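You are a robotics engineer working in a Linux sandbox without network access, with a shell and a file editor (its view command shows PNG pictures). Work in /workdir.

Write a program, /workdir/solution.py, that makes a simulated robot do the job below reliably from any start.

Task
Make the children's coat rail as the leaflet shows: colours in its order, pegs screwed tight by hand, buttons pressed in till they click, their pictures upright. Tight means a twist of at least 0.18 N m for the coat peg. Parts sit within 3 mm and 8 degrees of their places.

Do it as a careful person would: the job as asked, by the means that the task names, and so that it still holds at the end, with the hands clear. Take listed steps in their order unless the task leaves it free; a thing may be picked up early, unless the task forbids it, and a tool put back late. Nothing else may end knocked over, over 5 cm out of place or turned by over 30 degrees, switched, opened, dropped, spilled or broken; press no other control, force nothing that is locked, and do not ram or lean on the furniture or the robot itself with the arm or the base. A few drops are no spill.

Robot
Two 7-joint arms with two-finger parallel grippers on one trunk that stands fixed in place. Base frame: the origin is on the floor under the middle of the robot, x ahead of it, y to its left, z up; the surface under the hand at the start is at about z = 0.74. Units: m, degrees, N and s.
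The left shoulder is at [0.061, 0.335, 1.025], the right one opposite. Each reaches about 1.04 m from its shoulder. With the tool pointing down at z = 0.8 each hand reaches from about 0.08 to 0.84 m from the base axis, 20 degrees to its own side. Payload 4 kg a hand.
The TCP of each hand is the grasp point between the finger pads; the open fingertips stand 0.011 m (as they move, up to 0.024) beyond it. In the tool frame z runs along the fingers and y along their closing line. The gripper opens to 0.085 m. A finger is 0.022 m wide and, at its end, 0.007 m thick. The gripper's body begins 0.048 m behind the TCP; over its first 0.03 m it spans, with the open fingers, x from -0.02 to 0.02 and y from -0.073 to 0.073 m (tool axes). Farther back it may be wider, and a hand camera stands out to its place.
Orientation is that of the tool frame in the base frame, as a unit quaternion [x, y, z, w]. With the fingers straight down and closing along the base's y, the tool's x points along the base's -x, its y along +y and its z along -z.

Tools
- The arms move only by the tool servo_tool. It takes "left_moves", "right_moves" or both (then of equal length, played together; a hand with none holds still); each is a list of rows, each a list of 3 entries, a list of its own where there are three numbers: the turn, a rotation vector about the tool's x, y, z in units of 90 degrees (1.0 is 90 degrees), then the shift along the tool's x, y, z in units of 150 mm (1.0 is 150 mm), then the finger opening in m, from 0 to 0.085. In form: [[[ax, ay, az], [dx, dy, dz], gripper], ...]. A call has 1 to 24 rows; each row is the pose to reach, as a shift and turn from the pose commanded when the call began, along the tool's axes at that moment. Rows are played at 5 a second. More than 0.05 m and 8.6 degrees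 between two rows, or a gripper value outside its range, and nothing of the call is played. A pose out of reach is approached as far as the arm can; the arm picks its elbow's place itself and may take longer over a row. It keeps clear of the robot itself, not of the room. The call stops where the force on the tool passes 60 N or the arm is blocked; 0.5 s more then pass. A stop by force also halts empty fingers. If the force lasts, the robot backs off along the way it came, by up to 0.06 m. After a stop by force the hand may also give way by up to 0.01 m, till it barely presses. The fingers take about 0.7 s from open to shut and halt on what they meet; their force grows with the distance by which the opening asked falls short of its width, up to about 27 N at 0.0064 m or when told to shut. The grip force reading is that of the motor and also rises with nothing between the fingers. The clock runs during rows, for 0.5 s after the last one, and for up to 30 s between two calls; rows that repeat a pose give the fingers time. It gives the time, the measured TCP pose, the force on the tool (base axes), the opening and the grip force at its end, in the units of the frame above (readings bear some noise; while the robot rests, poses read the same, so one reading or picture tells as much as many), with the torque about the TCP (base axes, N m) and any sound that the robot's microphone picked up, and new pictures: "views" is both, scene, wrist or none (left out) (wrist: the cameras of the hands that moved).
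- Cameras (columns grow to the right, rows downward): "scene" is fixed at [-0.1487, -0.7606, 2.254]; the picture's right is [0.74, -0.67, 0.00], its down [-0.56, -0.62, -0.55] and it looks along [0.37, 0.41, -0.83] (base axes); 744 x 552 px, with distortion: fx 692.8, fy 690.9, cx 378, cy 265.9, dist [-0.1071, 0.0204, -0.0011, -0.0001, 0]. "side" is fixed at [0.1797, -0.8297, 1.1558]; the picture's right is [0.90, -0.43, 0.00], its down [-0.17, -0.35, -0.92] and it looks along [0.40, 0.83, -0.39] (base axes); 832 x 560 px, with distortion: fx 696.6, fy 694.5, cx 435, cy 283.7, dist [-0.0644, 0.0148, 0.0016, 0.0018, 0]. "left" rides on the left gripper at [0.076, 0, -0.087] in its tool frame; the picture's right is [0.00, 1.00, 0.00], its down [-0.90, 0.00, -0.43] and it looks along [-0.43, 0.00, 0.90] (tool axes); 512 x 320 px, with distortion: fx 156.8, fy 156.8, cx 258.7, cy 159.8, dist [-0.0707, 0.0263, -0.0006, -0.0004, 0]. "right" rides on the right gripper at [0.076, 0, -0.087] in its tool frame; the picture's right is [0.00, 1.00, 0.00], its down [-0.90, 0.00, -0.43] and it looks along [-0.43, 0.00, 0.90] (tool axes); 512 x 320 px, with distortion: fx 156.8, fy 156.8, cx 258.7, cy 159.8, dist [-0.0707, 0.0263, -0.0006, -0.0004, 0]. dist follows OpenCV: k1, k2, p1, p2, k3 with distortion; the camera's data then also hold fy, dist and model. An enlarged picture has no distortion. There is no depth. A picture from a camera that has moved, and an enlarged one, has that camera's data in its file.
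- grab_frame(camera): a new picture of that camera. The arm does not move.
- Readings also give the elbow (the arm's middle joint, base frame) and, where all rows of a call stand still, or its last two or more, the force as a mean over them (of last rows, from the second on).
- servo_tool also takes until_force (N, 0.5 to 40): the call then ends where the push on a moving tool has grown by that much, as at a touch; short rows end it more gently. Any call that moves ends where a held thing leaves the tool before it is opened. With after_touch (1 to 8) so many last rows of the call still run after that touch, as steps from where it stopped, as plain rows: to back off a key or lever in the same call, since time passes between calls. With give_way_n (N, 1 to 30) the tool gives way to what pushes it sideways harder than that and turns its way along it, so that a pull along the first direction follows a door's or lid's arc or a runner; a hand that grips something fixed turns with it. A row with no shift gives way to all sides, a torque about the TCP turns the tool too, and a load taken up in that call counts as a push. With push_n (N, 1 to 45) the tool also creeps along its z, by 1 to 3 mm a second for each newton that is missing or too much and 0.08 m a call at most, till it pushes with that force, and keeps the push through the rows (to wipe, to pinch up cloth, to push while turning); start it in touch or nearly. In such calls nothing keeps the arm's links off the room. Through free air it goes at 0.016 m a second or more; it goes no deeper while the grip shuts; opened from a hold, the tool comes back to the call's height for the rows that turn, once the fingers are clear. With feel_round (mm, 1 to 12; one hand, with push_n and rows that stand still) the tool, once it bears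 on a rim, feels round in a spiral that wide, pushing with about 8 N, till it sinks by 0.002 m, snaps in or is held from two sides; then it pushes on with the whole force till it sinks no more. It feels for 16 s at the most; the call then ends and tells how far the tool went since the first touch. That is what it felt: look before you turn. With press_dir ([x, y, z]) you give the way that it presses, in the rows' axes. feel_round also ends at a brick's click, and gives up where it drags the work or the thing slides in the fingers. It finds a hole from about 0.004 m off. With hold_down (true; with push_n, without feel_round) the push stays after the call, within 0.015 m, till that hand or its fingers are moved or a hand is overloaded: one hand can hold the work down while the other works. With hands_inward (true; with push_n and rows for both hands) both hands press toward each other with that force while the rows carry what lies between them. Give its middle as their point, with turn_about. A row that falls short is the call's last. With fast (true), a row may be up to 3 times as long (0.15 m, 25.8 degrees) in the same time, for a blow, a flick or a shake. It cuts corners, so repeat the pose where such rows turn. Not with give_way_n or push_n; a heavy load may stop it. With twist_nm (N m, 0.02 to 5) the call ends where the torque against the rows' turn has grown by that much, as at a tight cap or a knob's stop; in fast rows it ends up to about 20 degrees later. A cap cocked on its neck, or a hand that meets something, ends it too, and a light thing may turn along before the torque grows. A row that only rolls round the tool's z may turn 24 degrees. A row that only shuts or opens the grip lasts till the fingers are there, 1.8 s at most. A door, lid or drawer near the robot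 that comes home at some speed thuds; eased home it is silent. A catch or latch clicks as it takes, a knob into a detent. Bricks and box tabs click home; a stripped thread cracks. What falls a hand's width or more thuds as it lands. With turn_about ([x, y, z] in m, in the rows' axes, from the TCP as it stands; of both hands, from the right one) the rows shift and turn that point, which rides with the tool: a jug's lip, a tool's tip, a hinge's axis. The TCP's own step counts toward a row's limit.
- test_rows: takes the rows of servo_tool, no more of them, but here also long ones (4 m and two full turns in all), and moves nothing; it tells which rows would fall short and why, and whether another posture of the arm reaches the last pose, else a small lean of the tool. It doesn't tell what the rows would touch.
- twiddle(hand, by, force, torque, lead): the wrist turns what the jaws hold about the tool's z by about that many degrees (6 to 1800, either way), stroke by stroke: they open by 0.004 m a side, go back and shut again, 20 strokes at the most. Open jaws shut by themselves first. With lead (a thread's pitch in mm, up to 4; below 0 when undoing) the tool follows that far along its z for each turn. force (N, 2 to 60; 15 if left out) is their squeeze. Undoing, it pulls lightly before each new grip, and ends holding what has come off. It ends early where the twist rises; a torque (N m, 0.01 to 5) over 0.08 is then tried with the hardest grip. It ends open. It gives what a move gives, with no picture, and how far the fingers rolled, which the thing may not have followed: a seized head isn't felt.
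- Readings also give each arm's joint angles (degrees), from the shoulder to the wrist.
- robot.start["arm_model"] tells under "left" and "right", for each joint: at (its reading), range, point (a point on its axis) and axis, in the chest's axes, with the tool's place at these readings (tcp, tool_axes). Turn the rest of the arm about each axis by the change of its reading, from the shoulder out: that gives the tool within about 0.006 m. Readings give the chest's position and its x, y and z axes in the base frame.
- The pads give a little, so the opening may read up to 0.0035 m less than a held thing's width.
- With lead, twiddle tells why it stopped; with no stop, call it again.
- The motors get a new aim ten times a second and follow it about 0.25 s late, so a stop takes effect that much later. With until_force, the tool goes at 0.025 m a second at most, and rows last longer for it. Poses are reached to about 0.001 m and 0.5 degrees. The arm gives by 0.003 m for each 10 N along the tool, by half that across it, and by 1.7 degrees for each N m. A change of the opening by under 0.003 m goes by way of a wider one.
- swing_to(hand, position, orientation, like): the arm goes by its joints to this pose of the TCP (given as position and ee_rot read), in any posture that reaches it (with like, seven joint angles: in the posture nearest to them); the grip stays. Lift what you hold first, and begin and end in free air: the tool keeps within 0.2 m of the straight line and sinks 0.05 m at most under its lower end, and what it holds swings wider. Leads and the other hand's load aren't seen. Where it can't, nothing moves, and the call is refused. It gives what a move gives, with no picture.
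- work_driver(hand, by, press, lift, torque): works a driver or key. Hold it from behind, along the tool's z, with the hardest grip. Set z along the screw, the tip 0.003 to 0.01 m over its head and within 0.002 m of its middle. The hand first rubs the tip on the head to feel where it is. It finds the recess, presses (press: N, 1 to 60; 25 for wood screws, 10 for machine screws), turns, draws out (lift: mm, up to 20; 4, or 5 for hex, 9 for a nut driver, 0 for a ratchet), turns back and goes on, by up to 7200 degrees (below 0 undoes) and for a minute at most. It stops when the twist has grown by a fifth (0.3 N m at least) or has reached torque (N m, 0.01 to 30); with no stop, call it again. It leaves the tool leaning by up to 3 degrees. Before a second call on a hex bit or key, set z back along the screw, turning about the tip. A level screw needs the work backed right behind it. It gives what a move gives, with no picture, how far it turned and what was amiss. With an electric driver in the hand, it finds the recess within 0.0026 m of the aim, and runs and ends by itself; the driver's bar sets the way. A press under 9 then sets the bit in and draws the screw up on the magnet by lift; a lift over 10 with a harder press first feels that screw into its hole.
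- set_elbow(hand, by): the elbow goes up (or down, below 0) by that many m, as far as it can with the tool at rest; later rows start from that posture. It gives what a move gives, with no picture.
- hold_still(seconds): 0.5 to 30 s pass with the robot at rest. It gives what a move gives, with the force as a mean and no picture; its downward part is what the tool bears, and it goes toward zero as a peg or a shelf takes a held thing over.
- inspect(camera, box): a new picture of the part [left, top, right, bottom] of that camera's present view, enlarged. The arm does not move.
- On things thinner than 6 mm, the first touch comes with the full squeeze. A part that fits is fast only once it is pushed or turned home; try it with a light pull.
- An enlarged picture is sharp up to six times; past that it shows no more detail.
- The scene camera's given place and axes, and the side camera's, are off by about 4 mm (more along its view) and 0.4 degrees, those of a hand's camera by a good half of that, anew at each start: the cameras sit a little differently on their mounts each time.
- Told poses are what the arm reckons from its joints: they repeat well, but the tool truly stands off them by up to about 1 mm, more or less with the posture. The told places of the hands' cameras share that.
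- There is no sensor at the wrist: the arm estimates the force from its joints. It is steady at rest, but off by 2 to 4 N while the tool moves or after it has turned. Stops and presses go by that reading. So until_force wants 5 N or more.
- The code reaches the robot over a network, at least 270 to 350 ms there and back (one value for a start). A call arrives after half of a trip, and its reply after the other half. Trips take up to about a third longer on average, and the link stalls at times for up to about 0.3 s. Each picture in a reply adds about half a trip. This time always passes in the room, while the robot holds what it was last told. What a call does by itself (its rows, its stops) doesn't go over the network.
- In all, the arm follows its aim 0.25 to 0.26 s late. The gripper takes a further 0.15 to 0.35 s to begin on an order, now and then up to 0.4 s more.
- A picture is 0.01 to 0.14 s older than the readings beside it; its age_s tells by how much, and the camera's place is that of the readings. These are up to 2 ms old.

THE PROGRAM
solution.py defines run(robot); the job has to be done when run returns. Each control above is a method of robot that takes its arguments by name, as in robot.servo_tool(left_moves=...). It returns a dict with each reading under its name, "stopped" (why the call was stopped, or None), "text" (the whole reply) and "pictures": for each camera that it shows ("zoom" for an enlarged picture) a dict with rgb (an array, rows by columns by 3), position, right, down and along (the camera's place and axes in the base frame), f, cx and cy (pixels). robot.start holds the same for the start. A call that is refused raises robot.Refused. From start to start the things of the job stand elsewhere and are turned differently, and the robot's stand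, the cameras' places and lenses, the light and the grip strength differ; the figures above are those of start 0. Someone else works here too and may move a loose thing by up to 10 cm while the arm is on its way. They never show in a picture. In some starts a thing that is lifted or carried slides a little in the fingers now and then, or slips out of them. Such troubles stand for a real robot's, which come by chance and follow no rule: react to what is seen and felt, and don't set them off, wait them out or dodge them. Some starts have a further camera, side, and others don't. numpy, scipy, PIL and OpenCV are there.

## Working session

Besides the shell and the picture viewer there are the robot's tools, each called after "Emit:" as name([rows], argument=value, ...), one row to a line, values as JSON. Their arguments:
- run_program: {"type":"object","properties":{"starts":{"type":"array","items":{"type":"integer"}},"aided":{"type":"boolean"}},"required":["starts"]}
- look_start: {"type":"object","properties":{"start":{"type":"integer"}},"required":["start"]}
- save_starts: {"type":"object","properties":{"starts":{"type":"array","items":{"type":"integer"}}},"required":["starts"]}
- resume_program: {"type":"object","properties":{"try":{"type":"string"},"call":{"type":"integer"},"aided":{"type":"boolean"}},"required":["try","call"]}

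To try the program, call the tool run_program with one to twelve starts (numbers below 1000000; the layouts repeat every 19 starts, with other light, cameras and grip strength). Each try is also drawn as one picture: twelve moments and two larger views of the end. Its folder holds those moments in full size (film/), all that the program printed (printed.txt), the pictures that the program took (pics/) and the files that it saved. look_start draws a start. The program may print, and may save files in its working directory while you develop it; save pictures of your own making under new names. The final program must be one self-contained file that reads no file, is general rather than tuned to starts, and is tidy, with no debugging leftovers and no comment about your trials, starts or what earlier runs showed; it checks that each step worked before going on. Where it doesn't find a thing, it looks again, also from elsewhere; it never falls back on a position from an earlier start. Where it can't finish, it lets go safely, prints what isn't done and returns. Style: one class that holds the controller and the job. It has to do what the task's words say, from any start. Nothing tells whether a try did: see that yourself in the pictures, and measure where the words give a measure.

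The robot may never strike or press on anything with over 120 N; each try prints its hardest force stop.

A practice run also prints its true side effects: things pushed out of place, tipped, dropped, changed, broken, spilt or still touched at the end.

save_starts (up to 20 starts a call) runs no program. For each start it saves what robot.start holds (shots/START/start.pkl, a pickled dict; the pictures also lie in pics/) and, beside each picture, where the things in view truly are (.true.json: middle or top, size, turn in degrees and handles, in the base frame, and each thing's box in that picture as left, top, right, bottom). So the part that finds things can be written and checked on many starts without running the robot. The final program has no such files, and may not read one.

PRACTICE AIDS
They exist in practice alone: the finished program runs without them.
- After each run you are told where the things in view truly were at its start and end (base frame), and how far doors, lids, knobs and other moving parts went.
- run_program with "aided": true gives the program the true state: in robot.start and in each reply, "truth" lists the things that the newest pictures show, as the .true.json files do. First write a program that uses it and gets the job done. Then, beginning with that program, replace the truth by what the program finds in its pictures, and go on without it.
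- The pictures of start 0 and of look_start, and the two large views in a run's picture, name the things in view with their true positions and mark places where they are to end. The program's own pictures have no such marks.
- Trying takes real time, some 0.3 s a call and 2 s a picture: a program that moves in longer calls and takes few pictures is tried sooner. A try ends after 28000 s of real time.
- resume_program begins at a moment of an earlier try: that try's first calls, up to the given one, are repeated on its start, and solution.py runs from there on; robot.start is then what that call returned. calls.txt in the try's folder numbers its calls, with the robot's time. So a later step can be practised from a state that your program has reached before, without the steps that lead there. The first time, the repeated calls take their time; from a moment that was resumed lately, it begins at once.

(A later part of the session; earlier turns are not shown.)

```bash
cd /workdir; sed -n 900,1250p job.py
```

```text
            pose = shifted(tool, (SHAPES[part.kind].entry + height) * UP - 0.028 * tool[:3, 0])
            if clearance(apply(pose, cloud), self.obstacles(part)) > 0.004:
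                break
        return pose

    def free_spots(self, part):
        """The roomiest few places on the table between the robot and the mat."""
        front = apply(self.board, self.layout.mat[0][0] * AHEAD)[0]
        others = [other.pose[:3, 3] for other in self.parts if other is not part]
        spots = [np.array([front - x, y, TABLE]) for x in (0.07, 0.12) for y in np.linspace(-0.18, 0.18, 7)]

        def merit(spot):
            room = min([0.13] + [norm((spot - other) * LEVEL) for other in others])
            return room - 0.1 * abs(spot[1]) + 0.1 * spot[0]

        return sorted(spots, key=merit, reverse=True)[:3]

    def route(self, hand, start, joints, goal, cloud, obstacles):
        """Legs up, across and down to a pose that the hand and the arm can follow, or None."""
        height = CRUISE - min((cloud @ pose[2, :3]).min() for pose in (start, goal))
        for lift, long_way in product((0, 0.02, 0.04), (False, True)):
            above = [shifted(pose, max(0, height + lift - pose[2, 3]) * UP) for pose in (start, goal)]
            legs = [path(start, above[0], 0.02), path(*above, long_way=long_way), path(above[1], goal, 0.02)]
            if (all(clearance(apply(pose, cloud), obstacles) > 0.006 for pose in legs[1])
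                    and all(clearance(apply(pose, cloud), obstacles) > 0 for pose in legs[2])):
                end = self.rehearsed(hand, joints, sum(legs, []))
                if end is not None:
                    needed = [above[0][2, 3] > start[2, 3] + MM, True, above[1][2, 3] > goal[2, 3] + MM]
                    return Record(legs=[leg for leg, need in zip(legs, needed) if need], joints=end)
                if long_way:
                    break
        return None

    def rehearsed(self, hand, joints, poses):
        """The joint angles after these poses, if the arm keeps clear of the room and of the resting arm."""
        x, y, z = REST
        other = block(np.diag([1, -SIDES[hand], 1, 1]), (-1, x + 0.11), (y - 0.11, 1), (z - 0.04, 2))
        return rehearse(self.arms[hand], joints, poses, self.room() + [other])

    @staticmethod
    def room_to_grasp(part, tool, manner, obstacles):
        """The clearance of the hand on its way in to a grasp, and as it closes."""
        width = 2 * SHAPES[part.kind].radius
        open_hand = hull(width + manner.gap)
        swept = np.vstack([hull(width)] + [open_hand - back * UP for back in (0, 0.02, 0.05)])
        return clearance(apply(tool, swept), obstacles) + manner.leeway

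    def stretch(self, hand, tool):
        """The distance from the shoulder to the wrist once the tool is lifted from this pose."""
        return norm(backed(tool, WRIST)[:3, 3] + 0.07 * UP - self.arms[hand].points[1])

    def strain(self, hand, tool):
        """A cost for a stretched arm, and for a camera that is not toward the robot's middle."""
        return 15 * max(0, self.stretch(hand, tool) - 0.64) + abs((SIDES[hand] * yaw_of(tool) + 30) % 360 - 80) / 150

    def room(self):
        """What the whole arm keeps clear of: the table, whatever stands beside it, leaflet and shelf."""
        far, board, layout = (-2, 2), self.board, self.layout
        room = [block(board, far, far, (0, TABLE + 0.0007)), block(board, (0.09, 2), far, (HEADROOM + 0.015, 2))]
        if layout:
            room += [block(board, far, (-2, layout.table[0] + 0.01), (0, 2)),
                     block(board, far, (layout.table[1] - 0.01, 2), (0, 2)),
                     block(layout.leaflet, (-0.005, 0.1), np.add(layout.leaflet_ends, [-0.005, 0.005]), (-0.01, 0.35))]
        return room

    def things(self, but=None):
        """The parts, studs and leaflet as obstacles."""
        studs = [drum(self.board @ pose_of([STUD_ROW, y, BOARD + 0.011]), SHAPES['stud']) for y in SLOTS]
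        return [drum(part.pose, SHAPES[part.kind]) for part in self.parts if part is not but] + studs + self.room()[2:]

    def obstacles(self, but=None):
        (x, y), board = BOARD_HALF, self.board
        fixed = [block(board, (-x - 0.002, x + 0.002), (-y, y), (0, BOARD + 0.0007))]
        fixed += [block(board, (-x - 0.014, x + 0.014), (end - 0.026, end + 0.026), (0, BOARD - 0.002))
                  for end in (-y + 0.009, y - 0.009)]
        if self.layout:
            fixed.append(block(board, *(self.layout.mat + [-0.001, 0.001]), (0, MAT + 0.0007)))
        return fixed + self.room()[:2] + self.things(but)

    def margins(self):
        """The strip behind the mat, where other people's things may lie, is best kept out of."""
        return [block(self.board, (self.layout.mat[0][1] + 0.02, 2), (-2, 2), (0, CRUISE))]

    def ground(self, point):
        """The height of the surface under a point."""
        x, y, _ = apply(inv(self.board), point)
        (front, back), (right, left) = self.layout.mat
        if abs(x) < BOARD_HALF[0] and abs(y) < BOARD_HALF[1]:
            return BOARD
        return MAT if front < x < back and right < y < left else TABLE

    def gap_under(self, shape, pose):
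        """How far a shape at this pose is off the surface under it."""
        lowest = min(apply(pose, skin(shape)), key=lambda point: point[2])
        return lowest[2] - self.ground(pose[:3, 3] if lies_flat(pose) else lowest)

    # ------------------------------------------------------------ finding the workplace

    def find_board(self):
        x, y = BOARD_HALF
        rim, along_rim = circle(SHAPES['socket'].radius, 0, 0.003)
        curves = [(rim + [SOCKET_ROW, slot, 0], along_rim) for slot in SLOTS]
        corners = np.array([(-x, -y, 0), (-x, y, 0), (x, y, 0), (x, -y, 0)])
        for a, b in zip(corners, np.roll(corners, 1, 0)):
            curves.append((np.linspace(a, b, 20), np.tile(unit(b - a), (20, 1))))
        points, tangents = map(np.vstack, zip(*curves))
        for ahead, side in product((0.55, 0.45), (0, -0.15, 0.15)):
            self.use('left' if side > 0 else 'right')
            self.travel(pointing_down([ahead, side, TABLE + 0.24], 0, 8), 0.085)
            view = self.picture(MIDDLE)
            guesses = [pose_of([ahead, side, BOARD], turn(UP, yaw)) for yaw in range(-10, 11, 2)]
            found = [(*sweep(view, apply(pose, points), tangents @ pose[:3, :3].T, 0.14, 0.002), pose)
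                     for pose in guesses]
            score, shift, pose = max(found, key=lambda one: one[0])
            if score > 0.3:
                self.board = shifted(pose, shift - BOARD * UP)
                return
        raise RuntimeError('cannot find the board')

    def calibrate(self, hand):
        """Zeroes an arm's height on the board, then finds from sights of the sockets how its camera
        sits and where this arm has the board."""
        self.use(hand)
        arm, side = self.arms[hand], SIDES[hand]
        spot = apply(self.board, [0, 0.044 * side, BOARD + fingertip(0) + 0.012])
        self.travel(pointing_down(spot, 30 * side), 0)
        if not self.lower(0.035):
            raise RuntimeError('cannot feel the board')
        self.picture(MIDDLE)
        arm.offset[2] += BOARD + fingertip(0) - self.tool()[2, 3]
        sights = []
        for yaw, height in ((15, 0.07), (15, 0.18), (100, 0.12), (190, 0.18), (190, 0.07)):
            over = apply(self.board, [SOCKET_ROW, SLOTS[2 - side], BOARD + height])
            self.travel(pointing_down(over, yaw * side), 0.085)
            for y in SLOTS[1 - side:4 - side]:
                socket = np.array([SOCKET_ROW, y, BOARD])
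                if self.in_sight(apply(self.board, socket)):
                    view = self.close_up(apply(self.board, socket), 0.035)
                    _, pose = slide(view, SHAPES['socket'], self.board @ pose_of(socket), 0.014)
                    score, pose = fit_level(view, SHAPES['socket'], pose, 0.005)
                    if score > 0.5:
                        sights.append((view, socket, project(view, pose[:3, 3])))
        if len(sights) < 7:
            raise RuntimeError('cannot make out the sockets')
        spread = np.array([0.003] * 3 + [0.005] * 3 + [0.02, 0.02, 0.03])

        def board_of(scaled):
            x, y, yaw = (scaled * spread)[6:]
            return shifted(self.board @ pose_of(0, turn(UP, np.degrees(yaw))), [x, y, 0])

        def misses(scaled):
            fix, board = (scaled * spread)[:6], board_of(scaled)
            errors = [(project(corrected(view, fix), apply(board, socket)) - pixel) * (view.eye[2] - BOARD) / view.f
                      for view, socket, pixel in sights]
            return np.r_[scaled, np.ravel(errors) / (0.2 * MM)]

        scaled = least_squares(misses, np.zeros(9), loss='soft_l1').x
        arm.gains = WOOD / np.median([view.tint for view, _, _ in sights], axis=0)
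        arm.camera_fix = (scaled * spread)[:6]
        arm.offset[:2] -= (scaled * spread)[6:8]
        self.board[:3, :3] = board_of(scaled)[:3, :3]

    def measure_layout(self):
        """Finds the edges of mat, table and leaflet: each is where wood begins or ends."""
        views = []

        def edge(x, y, way, half_width, height, wood):
            steps = np.arange(0, 0.4, MM)
            crosswise = np.linspace(-half_width, half_width, 25)[:, None] * np.cross(UP, way)
            lines = [x, y, height] + steps[:, None, None] * way + crosswise
            pixels = [project(view, apply(self.board, lines)) for view in views]
            seen = sum(inside(view, at).sum(1) for view, at in zip(views, pixels))
            wooden = sum((inside(view, at) * sample(view.wood, at)).sum(1) for view, at in zip(views, pixels))
            changed = (seen > 0) & ((wooden > seen / 2) == wood) | (seen == 0) & (not wood)
            runs = np.flatnonzero(np.convolve(changed, np.ones(8), 'valid') == 8)
            return np.dot([x, y, 0], np.abs(way)) + way.sum() * steps[runs[0]] if len(runs) else np.nan

        for sideways in (0.25, 0.12, 0.36):
            views += self.tour(sideways)
            x, y = BOARD_HALF
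            front, back = (edge(s * (x + 0.02), 0, s * AHEAD, y, MAT, True) for s in (-1, 1))
            right, left = (edge(0, s * (y + 0.03), s * LEFT, 0.09, MAT, True) for s in (-1, 1))
            table = [edge(-0.1, end + 0.02 * s, s * LEFT, 0.1, TABLE, False) for s, end in ((-1, right), (1, left))]
            foot = edge(back + 0.008, 0, AHEAD, 0.15, TABLE + 0.001, False)
            ends = [edge(foot + 0.006, 0, s * LEFT, 0.002, TABLE + 0.009, True) for s in (-1, 1)]
            if np.isfinite([front, back, right, left, foot, *table, *ends]).all():
                self.layout = Record(mat=np.array([[front, back], [right, left]]), table=table, leaflet_ends=ends,
                                     leaflet=self.board @ pose_of([foot, 0, TABLE], turn(LEFT, LEAFLET_LEAN)))
                return
        raise RuntimeError('cannot make out the mat and the leaflet')

    def read_leaflet(self):
        """Reads the order of the colours from the last two of the three panels in the bottom row."""
        self.use('right')
        right, left = self.layout.leaflet_ends
        width = (left - right) / 3
        for aside, panel in product((0, -0.06), (0.52, 1.5)):
            middle = apply(self.layout.leaflet, [0, right + panel * width, 0.055])
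            self.travel(pointing_down(middle + [-0.13, aside, 0.14], -10, 30), 0.085)
            view = self.close_up(middle, 0.05)
            along, up = np.meshgrid(np.linspace(-0.46, 0.46, 240) * width, np.linspace(-0.03, 0.03, 100))
            pixels = project(view, middle + np.dstack([0 * up, along, up]) @ self.layout.leaflet[:3, :3].T)
            places = {colour: along[sample(mask, pixels) > 0] for colour, mask in view.colours.items()}
            if min(map(len, places.values())) > 25:
                order = sorted(places, key=lambda colour: -np.median(places[colour]))
                gaps = -np.diff([np.median(places[colour]) for colour in order])
                if gaps.min() > 0.6 * gaps.max():
                    self.order = order
                    return
        raise RuntimeError('cannot read the leaflet')

    # ------------------------------------------------------------ finding the parts

    def tour(self, sideways):
        """Takes both hands over the table in turn, and yields what they see."""
        for hand in sorted(SIDES, key=lambda hand: hand != self.hand):
            self.use(hand)
            for ahead, height, lean in ((-0.19, 0.24, 0), (-0.02, 0.21, 0), (0.14, 0.18, 15)):
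                place = apply(self.board, [ahead, sideways * SIDES[hand], TABLE + height])
                self.raise_elbow()
                for yaw in (10, 30, 50):
                    if self.travel(pointing_down(place, yaw * SIDES[hand], lean), 0.085, optional=True):
                        yield from map(self.picture, HALVES)
                        break

    def search(self, enough):
        """Looks the table over, from other places each time, until there is enough."""
        for sideways, thorough in ((0.25, False), (0.07, True), (0.36, True), (0.2, True)):
            for view in self.tour(sideways) if not enough() else []:
                self.scan(view, thorough=thorough)
                if thorough and enough():
                    return

    def all_found(self):
        return all(sum(part.kind == kind for part in self.parts) >= len(SLOTS) for kind in STEPS)

    def choose(self, kind, slot):
        """The part for a slot. Of the pegs, one that lies on the board goes first, then the leftmost."""
        colour = None if kind == 'peg' else self.order[slot]
        wanted = len(SLOTS) - sum(done == 'peg' for done, _ in self.fitted) if kind == 'peg' else 1

        def fitting():
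            return [part for part in self.parts if part.loose and (part.kind, part.colour) == (kind, colour)]

        self.search(lambda: len(fitting()) >= wanted)
        if not fitting():
            raise RuntimeError('cannot find it')
        return max(fitting(), key=lambda part: (self.ground(part.pose[:3, 3]) == BOARD, part.pose[1, 3]))

    def loose_near(self, pose, distance, but):
        def away(part):
            return norm((part.pose - pose)[:2, 3])

        near = [part for part in self.parts if part.loose and part is not but and away(part) < distance]
        return sorted(near, key=away)

    def scan(self, view, near=None, thorough=False):
        """Takes a close look at whatever in a wide view is not yet known to be there."""
        leads = [(('button', 'collar'), colour, point) for colour, mask in view.colours.items()
                 for point in patches(view, mask, MAT + 0.006, 200, 4000)]
        leads += [(('peg',), None, point) for point in self.peg_leads(view, thorough)]
        for kinds, colour, point in leads:
            ray = unit(point - view.eye)
            slack = 0.008 if near is not None and norm(point - near) < 0.12 else 0.022
            known = any(norm(np.cross(ray, part.pose[:3, 3] - view.eye)) < (slack if part.loose else 0.03)
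                        for part in self.parts if part.colour == colour and part.kind in kinds)
            if not known and self.on_table(point):
                self.examine(kinds, colour, point)
        for point in patches(view, view.wood, MAT + 0.005, 15, 150):
            on_mat = all(self.ground(point + 0.02 * way) == MAT for way in (AHEAD, -AHEAD, LEFT, -LEFT))
            if on_mat and not any(norm(part.pose[:3, 3] - point) < SHAPES[part.kind].radius for part in self.parts):
                self.examine_dowel(point)

    def on_table(self, point):
        x, y, _ = apply(inv(self.board), point)
        foot = apply(inv(self.board), self.layout.leaflet[:3, 3])[0]
        before_leaflet = self.layout.leaflet_ends[0] < y < self.layout.leaflet_ends[1]
        return self.layout.table[0] < y < self.layout.table[1] and x < foot + (0.03 if before_leaflet else 0.12)

    def peg_leads(self, view, thorough):
        """Places where the edges look like a standing peg or, if thorough, a leaning or lying one."""
        shape, leads = SHAPES['peg'], []
        for axes, reach in [([UP], 0.024)] + [(tilted_axes((45, 86), 20), 0.04)] * thorough:
            for x, y in product(np.arange(0.2, 1, 2 * reach), np.arange(-0.72, 0.73, 2 * reach)):
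                centre = np.array([x, y, MAT + 0.02])
                if inside(view, project(view, centre), -30) and self.on_table(centre - reach * AHEAD):
                    poses = [stood([x, y, self.ground(centre) + rest_height(shape, axis)], axis) for axis in axes]
                    score, pose = max((slide(view, shape, pose, reach, 0.002) for pose in poses), key=lambda s: s[0])
                    head = project(view, apply(pose, circle(0.008, 0.02, 1)[0]))[None]
                    if score > 0.3 and (sample(view.wood, head) & ~sample(view.colours['yellow'], head)).mean() > 0.7:
                        leads.append((score, pose[:3, 3]))
        return [point for _, point in sorted(leads, key=lambda lead: -lead[0])[:8]]

    def examine(self, kinds, colour, point, expected=None):
        """Looks closely at a place for a part of these kinds, and notes and returns the one found."""
        view = self.close_up(point, 0.05)

        def resting(kind, axis):
            centre = cast(view, project(view, point), self.ground(point) + rest_height(SHAPES[kind], axis))
            return kind, stood(centre, axis)

        first = [(expected.kind, expected.pose)] if expected else [resting(kind, UP) for kind in kinds]
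        fits = best_fits(view, first, 0.014)
        if fits[0].score < 0.65 or not lies_flat(fits[0].pose):
            axes = [UP] + (tilted_axes((45, 86), 24) if 'peg' in kinds else tilted_axes((27, 60, 90), 12))
            fits += best_fits(view, [resting(kind, axis) for kind in kinds for axis in axes], 0.014)
        best = max(fits, key=lambda found: found.score)
        # An empty socket has the outline of a peg's head, but of a peg sunk into the board.
        sunk = self.gap_under(SHAPES[best.kind], best.pose) < -0.015
        body = project(view, apply(best.pose, 0.85 * skin(SHAPES[best.kind])))
        painted = sample(view.colours.get(colour, view.wood), body[None]).mean() > 0.5
        in_place = expected is not None and apart(best.pose, expected.pose)[0] < 0.006
        if best.score < 0.5 or sunk or not (painted or in_place):
            return None
        part = self.record(best.kind, colour, best.pose)
        if part.loose:
            self.update(part, view, [found for found in fits if found.kind == part.kind])
        return part

    def examine_dowel(self, point):
        """Notes one of the pins that stand on the mat, which the fingertips have to miss."""
        view, shape = self.close_up(point, 0.025), SHAPES['dowel']
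        score, pose = fit_level(view, shape, slide(view, shape, pose_of(point), 0.006, 0.0007)[1])
        top, around = (project(view, apply(pose, circle(radius, shape.half, 1)[0]))[None] for radius in (0.002, 0.006))
        if score > 0.35 and sample(view.wood, top).mean() > 0.7 and sample(view.bare, around).mean() > 0.55:
            self.record('dowel', None, pose).pose = pose

    def record(self, kind, colour, pose):
        """The record of a part, made if there is none yet."""
        for part in self.parts:
            if (part.kind, part.colour) == (kind, colour) and (colour or apart(part.pose, pose)[0] < 0.025):
                return part
        self.parts.append(Record(kind=kind, colour=colour, pose=pose, loose=kind != 'dowel', grip=None,
                                 upturned=False, sightings=[], sure=False))
        return self.parts[-1]

    def update(self, part, view, fits):
        """Takes the fit that sights from other sides bear out: in one picture, a tilted part
        has the outline of its mirror image."""
        way = unit(view.eye - fits[0].pose[:3, 3])

        def support(found):
            return max([0] + [old.score for old in part.sightings if angle(old.way, way) > 15
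                              and apart(old.pose, found.pose)[0] < 0.012
                              and abs(old.pose[:3, 2] @ found.pose[:3, 2]) > np.cos(np.radians(12))])

        best = max(fits, key=lambda found: found.score + 0.4 * support(found))
        pose = self.bed(view, best.shape, best.pose)
        part.sure = (pose is not None and lies_flat(pose)) or support(best) > 0.45
        part.sightings += [Record(way=way, score=found.score, pose=found.pose) for found in fits]
        pose = best.pose if pose is None else pose
```

```bash
cd /workdir; sed -n 1250,1700p job.py
```

```text
        pose = best.pose if pose is None else pose
        if part.kind == 'button':
            part.pose = read_face(view, pose)
        else:
            part.pose = stood(pose[:3, 3], pose[:3, 2], part.pose[:3, 0])

    def bed(self, view, shape, pose):
        """Sharpens a pose by the knowledge that the part rests on a surface; None if it seems to be higher up."""
        flat = lies_flat(pose)
        if flat:
            pose = stood(pose[:3, 3], UP * np.sign(pose[2, 2]))
        gap = self.gap_under(shape, pose)
        if gap > 0.0055:
            return None
        pose = pose_of(cast(view, project(view, pose[:3, 3]), pose[2, 3] - gap), pose[:3, :3])
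        return fit(view, shape, pose, 1e-6, [1e-6 if flat else 0.02] * 2, (1, 0.7, 0.5))[1]

    def study(self, part):
        """Looks at a part from further sides while its pose is in doubt."""
        for back, aside in ((0.04, -0.08), (0.04, 0.08), (0.1, 0)):
            if not part.sure:
                self.use('left' if part.pose[1, 3] > 0 else 'right')
                over = part.pose[:3, 3] + [-back, aside, 0.11]
                if self.travel(pointing_down(over, 15 * SIDES[self.hand], 10), 0.085, optional=True):
                    self.measure(part)

    def forget(self, part):
        self.parts = [other for other in self.parts if other is not part]

    def measure(self, part):
        """Measures a part where it is thought to lie. If it is gone, looks about and gives up the try."""
        if not self.in_sight(part.pose[:3, 3]):
            return
        if self.examine((part.kind,), part.colour, part.pose[:3, 3], part) is not part:
            self.forget(part)
            self.move(backed(self.tool(), 0.04))
            for box in HALVES:
                self.scan(self.picture(box))
            raise RuntimeError('it is not where it was')

    def measure_grip(self):
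        """Measures how the held part lies in the fingers: between the pads it can only shift and pitch."""
        part = self.held
        shape = SHAPES[part.kind]
        view = self.close_up((self.tool() @ part.grip)[:3, 3], 0.035)
        tool, pivot = self.tool(), pose_of(shape.hold * UP)
        axis = unit(part.grip[:3, 2] * [1, 0, 1])
        expected = tool @ pose_of(part.grip[:3, 3], np.column_stack([np.cross(LEFT, axis), LEFT, axis]))
        for pitches, reach in (([0], 0.004), (range(-48, 49, 8), 0.014)):
            guesses = [(part.kind, expected @ pivot @ pose_of(0, turn(LEFT, pitch)) @ inv(pivot)) for pitch in pitches]
            best = best_fits(view, guesses, reach, handicap=0.03, tilt=(1e-6, 0.1))[0]
            if best.score > 0.55:
                break
        if best.score < 0.4 or not self.gripping():
            raise RuntimeError('cannot see it between the fingers')
        pose = best.pose
        if angle(pose[:3, 2], -tool[:3, 2]) < 2:
            _, pose = fit_level(view, best.shape, stood(pose[:3, 3], -tool[:3, 2]), 0.005)
        pose = stood(pose[:3, 3], pose[:3, 2], (tool @ part.grip)[:3, 0])
        if part.kind == 'button' and angle(pose[:3, 2], unit(view.eye - pose[:3, 3])) < 70:
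            pose = read_face(view, pose)
        part.grip, part.upturned = inv(tool) @ pose, best.shape is UPTURNED

    def measure_seat(self, kind, seat):
        """Measures the socket or stud with the camera of the hand that is about to meet it."""
        mark = SHAPES['socket' if kind == 'button' else 'stud']
        top = BOARD if kind == 'button' else BOARD + 0.015
        pose = pose_of(seat[:3, 3] * LEVEL + (top - mark.half) * UP)
        view = self.close_up(pose[:3, 3], 0.025)
        score, pose = fit_level(view, mark, slide(view, mark, pose, 0.004, 0.0005)[1])
        if score < 0.4:
            raise RuntimeError('cannot make out its place on the board')
        return shifted(seat, (pose - seat)[:3, 3] * LEVEL)

    def check_seated(self, part, seat):
        """What is wrong, if anything, with a part that has been put into its seat."""
        view = self.close_up(seat[:3, 3], 0.04)
        best = best_fits(view, [(part.kind, seat)], 0.005)[0]
        if best.score < 0.4 or apart(best.pose, seat)[0] > 0.004 or not lies_flat(best.pose):
            return 'it does not sit in its place'
        part.pose = fit_level(view, SHAPES[part.kind], seat)[1]
        if part.kind == 'button' and apart(read_face(view, part.pose), seat)[1] > 7:
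            return 'its picture is not upright'
        return None

    # ------------------------------------------------------------ the cameras

    def picture(self, box):
        """An enlarged view from the working hand. Its camera's place tells the tool's better than the readings do."""
        arm = self.arms[self.hand]
        view = make_view(self.call('inspect', camera=self.hand, box=box)['pictures']['zoom'], arm.gains)
        arm.misreading = (self.told_pose(self.hand) - pose_of(view.eye, view.axes.T) @ inv(CAMERA))[:3, 3]
        view.eye += arm.offset
        return corrected(view, arm.camera_fix)

    def whole_view(self):
        """The camera of the working hand as it stands now."""
        arm = self.arms[self.hand]
        camera = self.tool() @ CAMERA
        return Record(eye=camera[:3, 3], axes=camera[:3, :3].T, f=arm.f, centre=arm.centre, size=arm.size)

    def in_sight(self, point):
        column, row = project(self.whole_view(), point)
        return 40 < column < 470 and 30 < row < 200

    def close_up(self, point, half_height):
        view = self.whole_view()
        half = max(27, view.f * half_height / max(0.05, (point - view.eye) @ view.axes[2])) * np.array([1.6, 1])
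        half = np.minimum(half, view.size / 2)
        middle = np.clip(project(view, point), half, view.size - half)
        return self.picture([int(round(edge)) for edge in (*(middle - half), *(middle + half))])

    # ------------------------------------------------------------ the arms

    def make_arm(self, hand):
        model, picture = self.state['arm_model'][hand], self.state['pictures'][hand]
        chest = pose_of(self.state['chest position'], np.transpose(self.state['chest axes']))
        return Record(at=np.array(model['at']), points=apply(chest, model['point']),
                      axes=unit(np.array(model['axis']) @ chest[:3, :3].T),
                      tool=chest @ pose_of(model['tcp'], np.transpose(model['tool_axes'])),
                      f=picture['f'], centre=np.array([picture['cx'], picture['cy']]),
                      size=np.array(picture['rgb'].shape[1::-1]), camera_fix=np.zeros(6), gains=np.ones(3),
                      offset=np.zeros(3), misreading=np.zeros(3), opening=0.085)

    def call(self, control, **arguments):
        try:
            reply = getattr(self.robot, control)(**arguments)
        except self.robot.Refused as refusal:
            raise RuntimeError(f'{control} was refused: {refusal}') from refusal
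        self.state.update(reply)
        self.heard += str(reply.get('heard', ''))
        return reply

    def told_pose(self, hand):
        return pose_of(self.state[hand + '_position'], Rotation.from_quat(self.state[hand + '_ee_rot']).as_matrix())

    def tool(self, hand=None):
        arm = self.arms[hand or self.hand]
        return shifted(self.told_pose(hand or self.hand), arm.offset - arm.misreading)

    def joints(self, hand):
        return np.radians(self.state[hand + '_joint angles'])

    def gripping(self):
        width = self.state[self.hand + '_gripper_width']
        return self.held is not None and abs(width - 2 * SHAPES[self.held.kind].radius) < 0.004

    def cloud(self):
        """Points of the working hand and of what it holds."""
        if not self.held:
            return hull(self.arms[self.hand].opening)
        shape = SHAPES[self.held.kind]
        return np.vstack([hull(2 * shape.radius), apply(self.held.grip, skin(shape))])

    def follow(self, poses, **options):
        """Plays poses as rows; gives the reason if the robot stopped short."""
        for first in range(0, len(poses), 24):
            steps = [inv(self.tool()) @ pose for pose in poses[first:first + 24]]
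            rows = [[(rotvec(step[:3, :3]) / (np.pi / 2)).tolist(), (step[:3, 3] / 0.15).tolist(),
                     self.arms[self.hand].opening] for step in steps]
            stopped = self.call('servo_tool', **{self.hand + '_moves': rows}, **options)['stopped']
            if self.held and not self.gripping():
                raise RuntimeError('it has slipped out of the fingers')
            if stopped:
                return stopped
        return None

    def traverse(self, poses):
        stopped = self.follow(poses)
        if stopped or apart(self.tool(), poses[-1])[0] > 0.015:
            raise RuntimeError(f'the hand did not get through: {stopped or "it fell short"}')

    def move(self, goal, step=0.02):
        self.traverse(path(self.tool(), goal, step))

    def travel(self, goal, opening=None, optional=False):
        """Goes to a pose over the top of everything on the table."""
        arm = self.arms[self.hand]
        cloud = self.cloud() if opening is None else np.vstack([self.cloud(), hull(opening)])
        way = self.route(self.hand, self.tool(), self.joints(self.hand), goal, cloud, self.obstacles())
        if not way and not optional:
            raise RuntimeError('found no way there')
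        for leg in way.legs if way else []:
            if opening is not None and (leg is way.legs[-1] or norm((leg[-1] - self.tool())[:2, 3]) > 0.005):
                arm.opening = opening
            self.traverse(leg)
        return way is not None

    def approach(self, *goals, step=0.002):
        """Goes gently through these poses until the hand or its load touches; True if it did."""
        poses = sum((path(start, goal, step) for start, goal in zip((self.tool(),) + goals, goals)), [])
        return bool(self.follow(poses, until_force=8))

    def lower(self, most):
        return self.approach(shifted(self.tool(), -most * UP))

    def push(self, newtons, **options):
        self.follow([self.tool()] * 5, push_n=newtons, **options)

    def set_fingers(self, opening):
        self.arms[self.hand].opening = opening
        self.follow([self.tool()])

    def use(self, hand):
        if hand != self.hand:
            self.rest()
            self.hand = hand

    def rest_pose(self):
        return pointing_down(REST * [1, SIDES[self.hand], 1], 45 * SIDES[self.hand])

    def rest(self):
        """Takes the working arm out of the other's way; by its joints, if the wrist has no straight way there."""
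        if apart(self.tool(), self.rest_pose())[0] > 0.03:
            self.raise_elbow()
            if not self.travel(self.rest_pose(), None if self.held else 0.085, optional=True):
                self.follow(path(self.tool(), shifted(self.tool(), 0.1 * UP), 0.02))
                self.swing_to_rest()
            self.raise_elbow()

    def swing_to_rest(self):
        pose = self.rest_pose()
        self.call('swing_to', hand=self.hand, position=pose[:3, 3].tolist(), like=REST_JOINTS,
                  orientation=Rotation.from_matrix(pose[:3, :3]).as_quat().tolist())

    def straighten(self):
        """Brings both arms to their rests, with the elbows up and every joint well inside its range."""
        for hand in SIDES:
            self.hand = hand
            try:
                self.swing_to_rest()
            except RuntimeError:
                self.rest()

    def raise_elbow(self):
        """Brings the working arm's elbow back up when it has drifted to a side."""
        points = arm_state(self.arms[self.hand], self.joints(self.hand))[2]
        if abs(unit(np.cross(UP, points[5] - points[1])) @ (points[3] - points[1])) > 0.07:
            self.call('set_elbow', hand=self.hand, by=0.1)


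def run(robot):
    CoatRail(robot).build()
```

View /workdir/runs/020_start62/film.png

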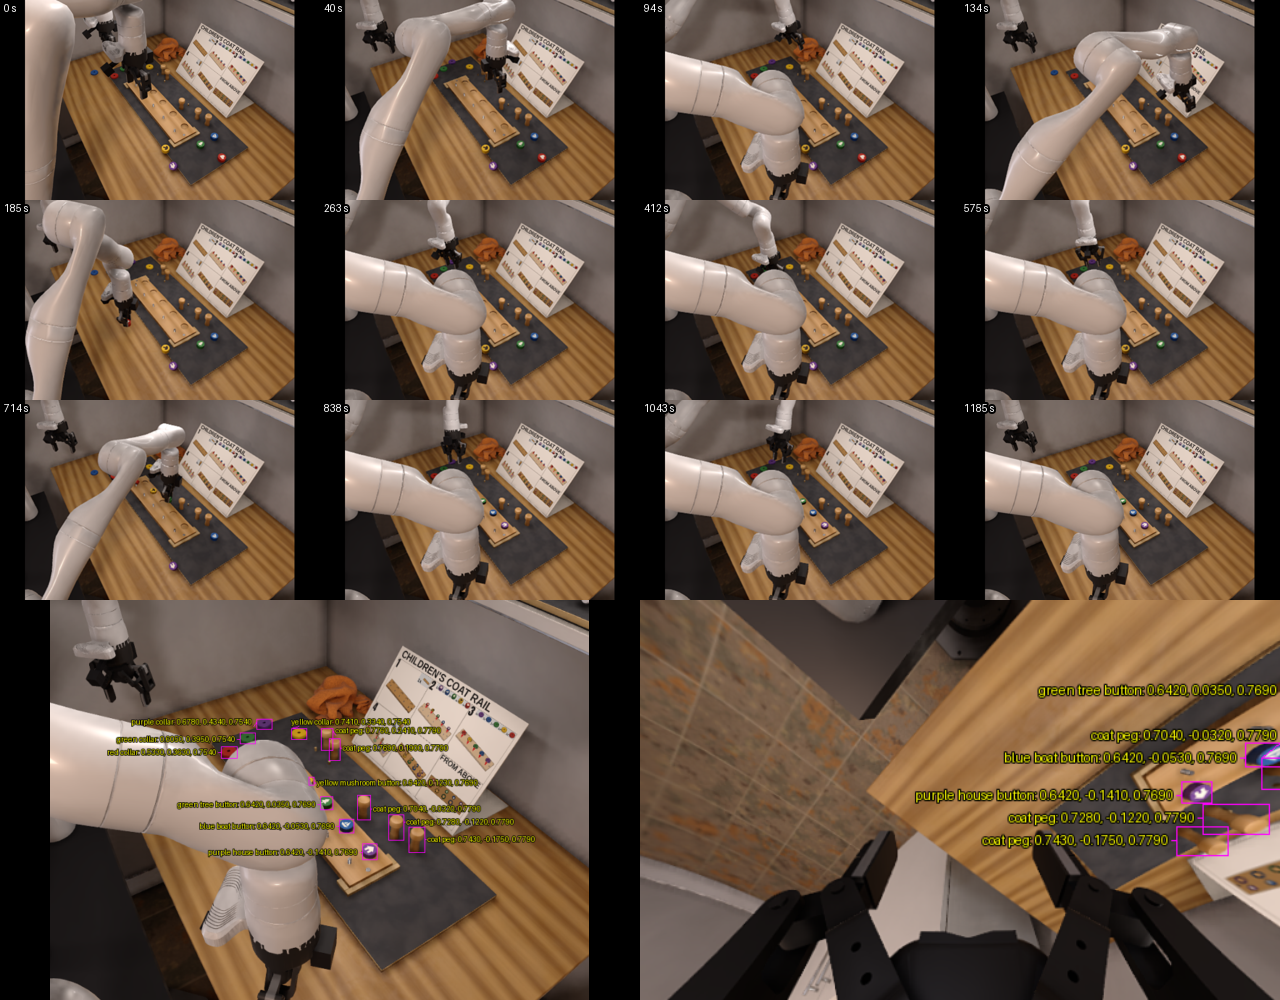

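```bash
cd /workdir; ls runs/020_start62/pics | wc -l; grep -n "" runs/020_start62/calls.txt | sed -n 150,290p | cut -c1-190
```

```text
794
150:150 210.3 s inspect
151:151 212.0 s servo_tool
152:152 214.6 s servo_tool
153:153 216.0 s servo_tool
154:154 219.7 s servo_tool
155:155 220.0 s inspect
156:156 221.0 s inspect
157:157 222.3 s inspect
158:158 222.8 s inspect
159:159 223.8 s inspect
160:160 225.6 s servo_tool
161:161 225.9 s inspect
162:162 228.3 s set_elbow
163:163 235.0 s servo_tool
164:164 240.6 s servo_tool
165:165 242.8 s servo_tool
166:166 243.2 s inspect
167:167 244.6 s inspect
168:168 245.6 s inspect
169:169 246.1 s inspect
170:170 248.7 s set_elbow
171:171 255.1 s servo_tool
172:172 260.8 s servo_tool
173:173 262.8 s servo_tool
174:174 263.1 s inspect
175:175 264.0 s inspect
176:176 264.5 s inspect
177:177 265.0 s inspect
178:178 267.4 s servo_tool
179:179 267.7 s inspect
180:180 270.2 s set_elbow
181:181 271.7 s servo_tool
182:182 274.3 s servo_tool
183:183 274.6 s inspect
184:184 275.4 s inspect
185:185 276.4 s inspect
186:186 276.9 s inspect
187:187 277.5 s inspect
188:188 278.0 s inspect
189:189 281.5 s servo_tool
190:190 281.8 s inspect
191:191 282.6 s inspect
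192:192 284.9 s servo_tool
193:193 285.2 s inspect
194:194 287.4 s servo_tool
195:195 289.3 s servo_tool
196:196 289.6 s inspect
197:197 290.5 s inspect
198:198 291.4 s inspect
199:199 291.9 s inspect
200:200 292.4 s inspect
201:201 292.9 s inspect
202:202 295.8 s servo_tool
203:203 296.1 s inspect
204:204 297.0 s inspect
205:205 297.5 s inspect
206:206 298.0 s inspect
207:207 300.5 s servo_tool
208:208 300.8 s inspect
209:209 303.4 s servo_tool
210:210 310.3 s servo_tool
211:211 315.9 s servo_tool
212:212 318.3 s servo_tool
213:213 318.6 s inspect
214:214 320.0 s inspect
215:215 321.0 s inspect
216:216 321.5 s inspect
217:217 328.8 s servo_tool
218:218 335.1 s servo_tool
219:219 337.1 s servo_tool
220:220 337.4 s inspect
221:221 338.4 s inspect
222:222 341.0 s servo_tool
223:223 341.3 s inspect
224:224 343.5 s servo_tool
225:225 345.5 s servo_tool
226:226 345.8 s inspect
227:227 346.7 s inspect
228:228 347.7 s inspect
229:229 348.2 s inspect
230:230 348.8 s inspect
231:231 349.3 s inspect
232:232 349.8 s inspect
233:233 352.7 s servo_tool
234:234 353.1 s inspect
235:235 353.9 s inspect
236:236 354.4 s inspect
237:237 354.9 s inspect
238:238 357.6 s servo_tool
239:239 357.9 s inspect
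240:240 360.9 s servo_tool
241:241 366.5 s servo_tool
242:242 372.1 s servo_tool
243:243 374.1 s servo_tool
244:244 374.4 s inspect
245:245 375.6 s inspect
246:246 376.5 s inspect
247:247 377.0 s inspect
248:248 384.2 s servo_tool
249:249 389.8 s servo_tool
250:250 391.8 s servo_tool
251:251 392.1 s inspect
252:252 393.0 s inspect
253:253 393.5 s inspect
254:254 394.0 s inspect
255:255 396.5 s servo_tool
256:256 396.8 s inspect
257:257 399.1 s servo_tool
258:258 401.6 s servo_tool
259:259 401.9 s inspect
260:260 402.8 s inspect
261:261 403.8 s inspect
262:262 404.3 s inspect
263:263 404.8 s inspect
264:264 405.3 s inspect
265:265 408.4 s servo_tool
266:266 408.7 s inspect
267:267 409.6 s inspect
268:268 411.9 s servo_tool
269:269 412.2 s inspect
270:270 415.0 s servo_tool
271:271 420.6 s servo_tool
272:272 426.4 s servo_tool
273:273 428.4 s servo_tool
274:274 428.7 s inspect
275:275 430.0 s inspect
276:276 430.9 s inspect
277:277 431.5 s inspect
278:278 432.0 s inspect
279:279 434.5 s set_elbow
280:280 440.9 s servo_tool
281:281 446.6 s servo_tool
282:282 448.6 s servo_tool
283:283 448.9 s inspect
284:284 449.6 s inspect
285:285 451.9 s servo_tool
286:286 452.3 s inspect
287:287 454.7 s set_elbow
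288:288 456.2 s servo_tool
289:289 458.0 s servo_tool
290:290 458.4 s inspect
```

```bash
cd /workdir; for s in 57 69 72 60; do echo == $s; cat runs/020_start$s/printed.txt; python3 dev/flipcheck.py runs/020_start$s; cp dev/collars.png dev/collars_$s.png; done; cat dev/mont.py
```

```text
== 57
purple place, button: it has slipped out of the fingers
green place, collar: it has slipped out of the fingers
The rail is finished.
runs/020_start57 54
== 69
red place, button: it has slipped out of the fingers
green place, button: it is not where it was
yellow place, collar: it has slipped out of the fingers
The rail is finished.
runs/020_start69 47
== 72
purple place, button: it is not where it was
purple place, collar: it has slipped out of the fingers
The rail is finished.
runs/020_start72 54
== 60
purple place, collar: the fingers did not close on it
The rail is finished.
runs/020_start60 45
import sys,pickle,cv2,numpy as np
def mont(ims,cols,out='/tmp/a.png',size=None):
    ims=[cv2.resize(i,size) if size else i for i in ims]
    while len(ims)%cols: ims.append(ims[0]*0)
    cv2.imwrite(out,np.vstack([np.hstack(ims[i:i+cols]) for i in range(0,len(ims),cols)])[:,:,::-1])
if __name__=='__main__':
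    P=pickle.load(open(sys.argv[1]+'/pics.pkl','rb'))
    sl=slice(*[int(a) if a else None for a in sys.argv[2].split(':')]) if len(sys.argv)>2 else slice(None)
    ims=[]
    for i,p in list(enumerate(P))[sl]:
        im=cv2.resize(p['rgb'],(512,320)); cv2.putText(im,f"{i} {p['tag']}",(4,18),0,0.6,(255,0,255),2); ims.append(im)
    mont(ims,3)
```

View /workdir/dev/collars_57.png

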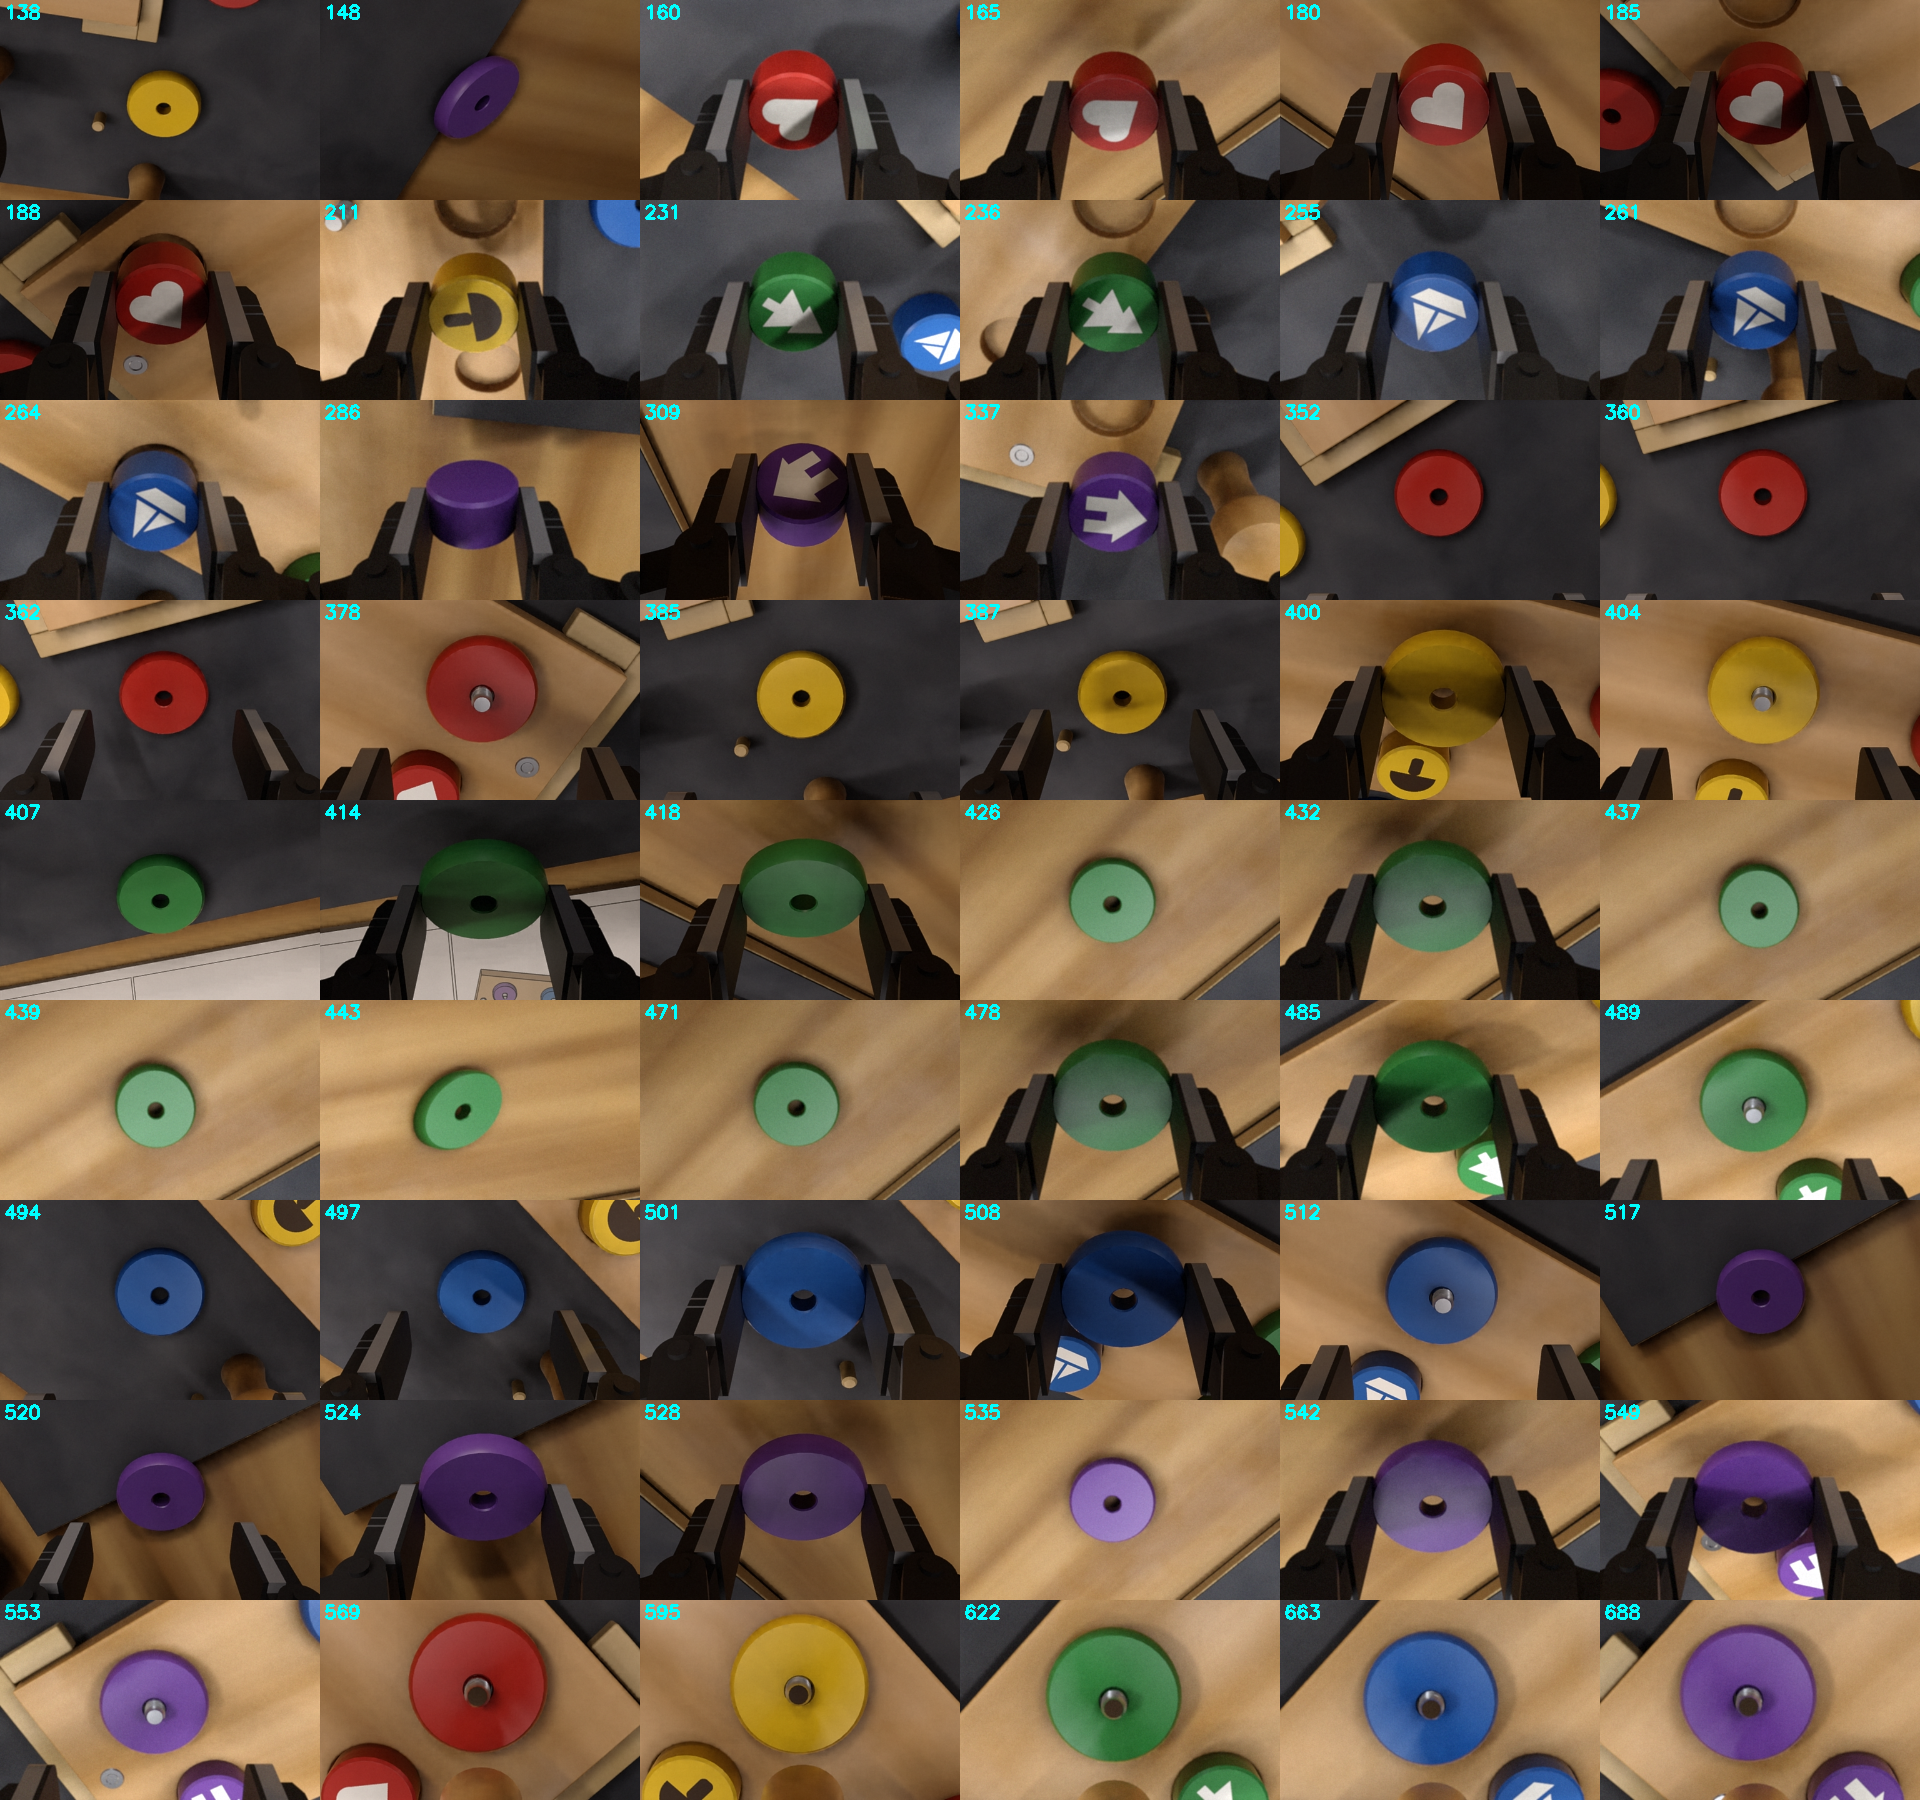

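```bash
cd /workdir; ls runs/020_start62/pics | sed -n 1,12p; ls runs/020_start62/pics/*.png | sed -n 70,130p | xargs -n1 basename | tr '\n' ' '
```

```text
000_left.json
000_left.png
000_right.json
000_right.png
000_scene.json
000_scene.png
000_side.json
000_side.png
005_zoom.json
005_zoom.png
010_zoom.json
010_zoom.png
121_zoom.png 125_zoom.png 126_zoom.png 128_zoom.png 129_zoom.png 131_zoom.png 132_zoom.png 133_zoom.png 134_zoom.png 136_zoom.png 137_zoom.png 139_zoom.png 140_zoom.png 141_zoom.png 142_zoom.png 143_zoom.png 144_zoom.png 146_zoom.png 150_zoom.png 151_zoom.png 153_zoom.png 158_zoom.png 163_zoom.png 170_zoom.png 171_zoom.png 173_zoom.png 178_zoom.png 184_zoom.png 185_zoom.png 186_zoom.png 187_zoom.png 188_zoom.png 190_zoom.png 196_zoom.png 197_zoom.png 198_zoom.png 199_zoom.png 206_zoom.png 207_zoom.png 208_zoom.png 209_zoom.png 211_zoom.png 215_zoom.png 216_zoom.png 217_zoom.png 218_zoom.png 220_zoom.png 221_zoom.png 223_zoom.png 224_zoom.png 226_zoom.png 229_zoom.png 230_zoom.png 231_zoom.png 232_zoom.png 234_zoom.png 235_zoom.png 237_zoom.png 238_zoom.png 239_zoom.png 240_zoom.png 
```

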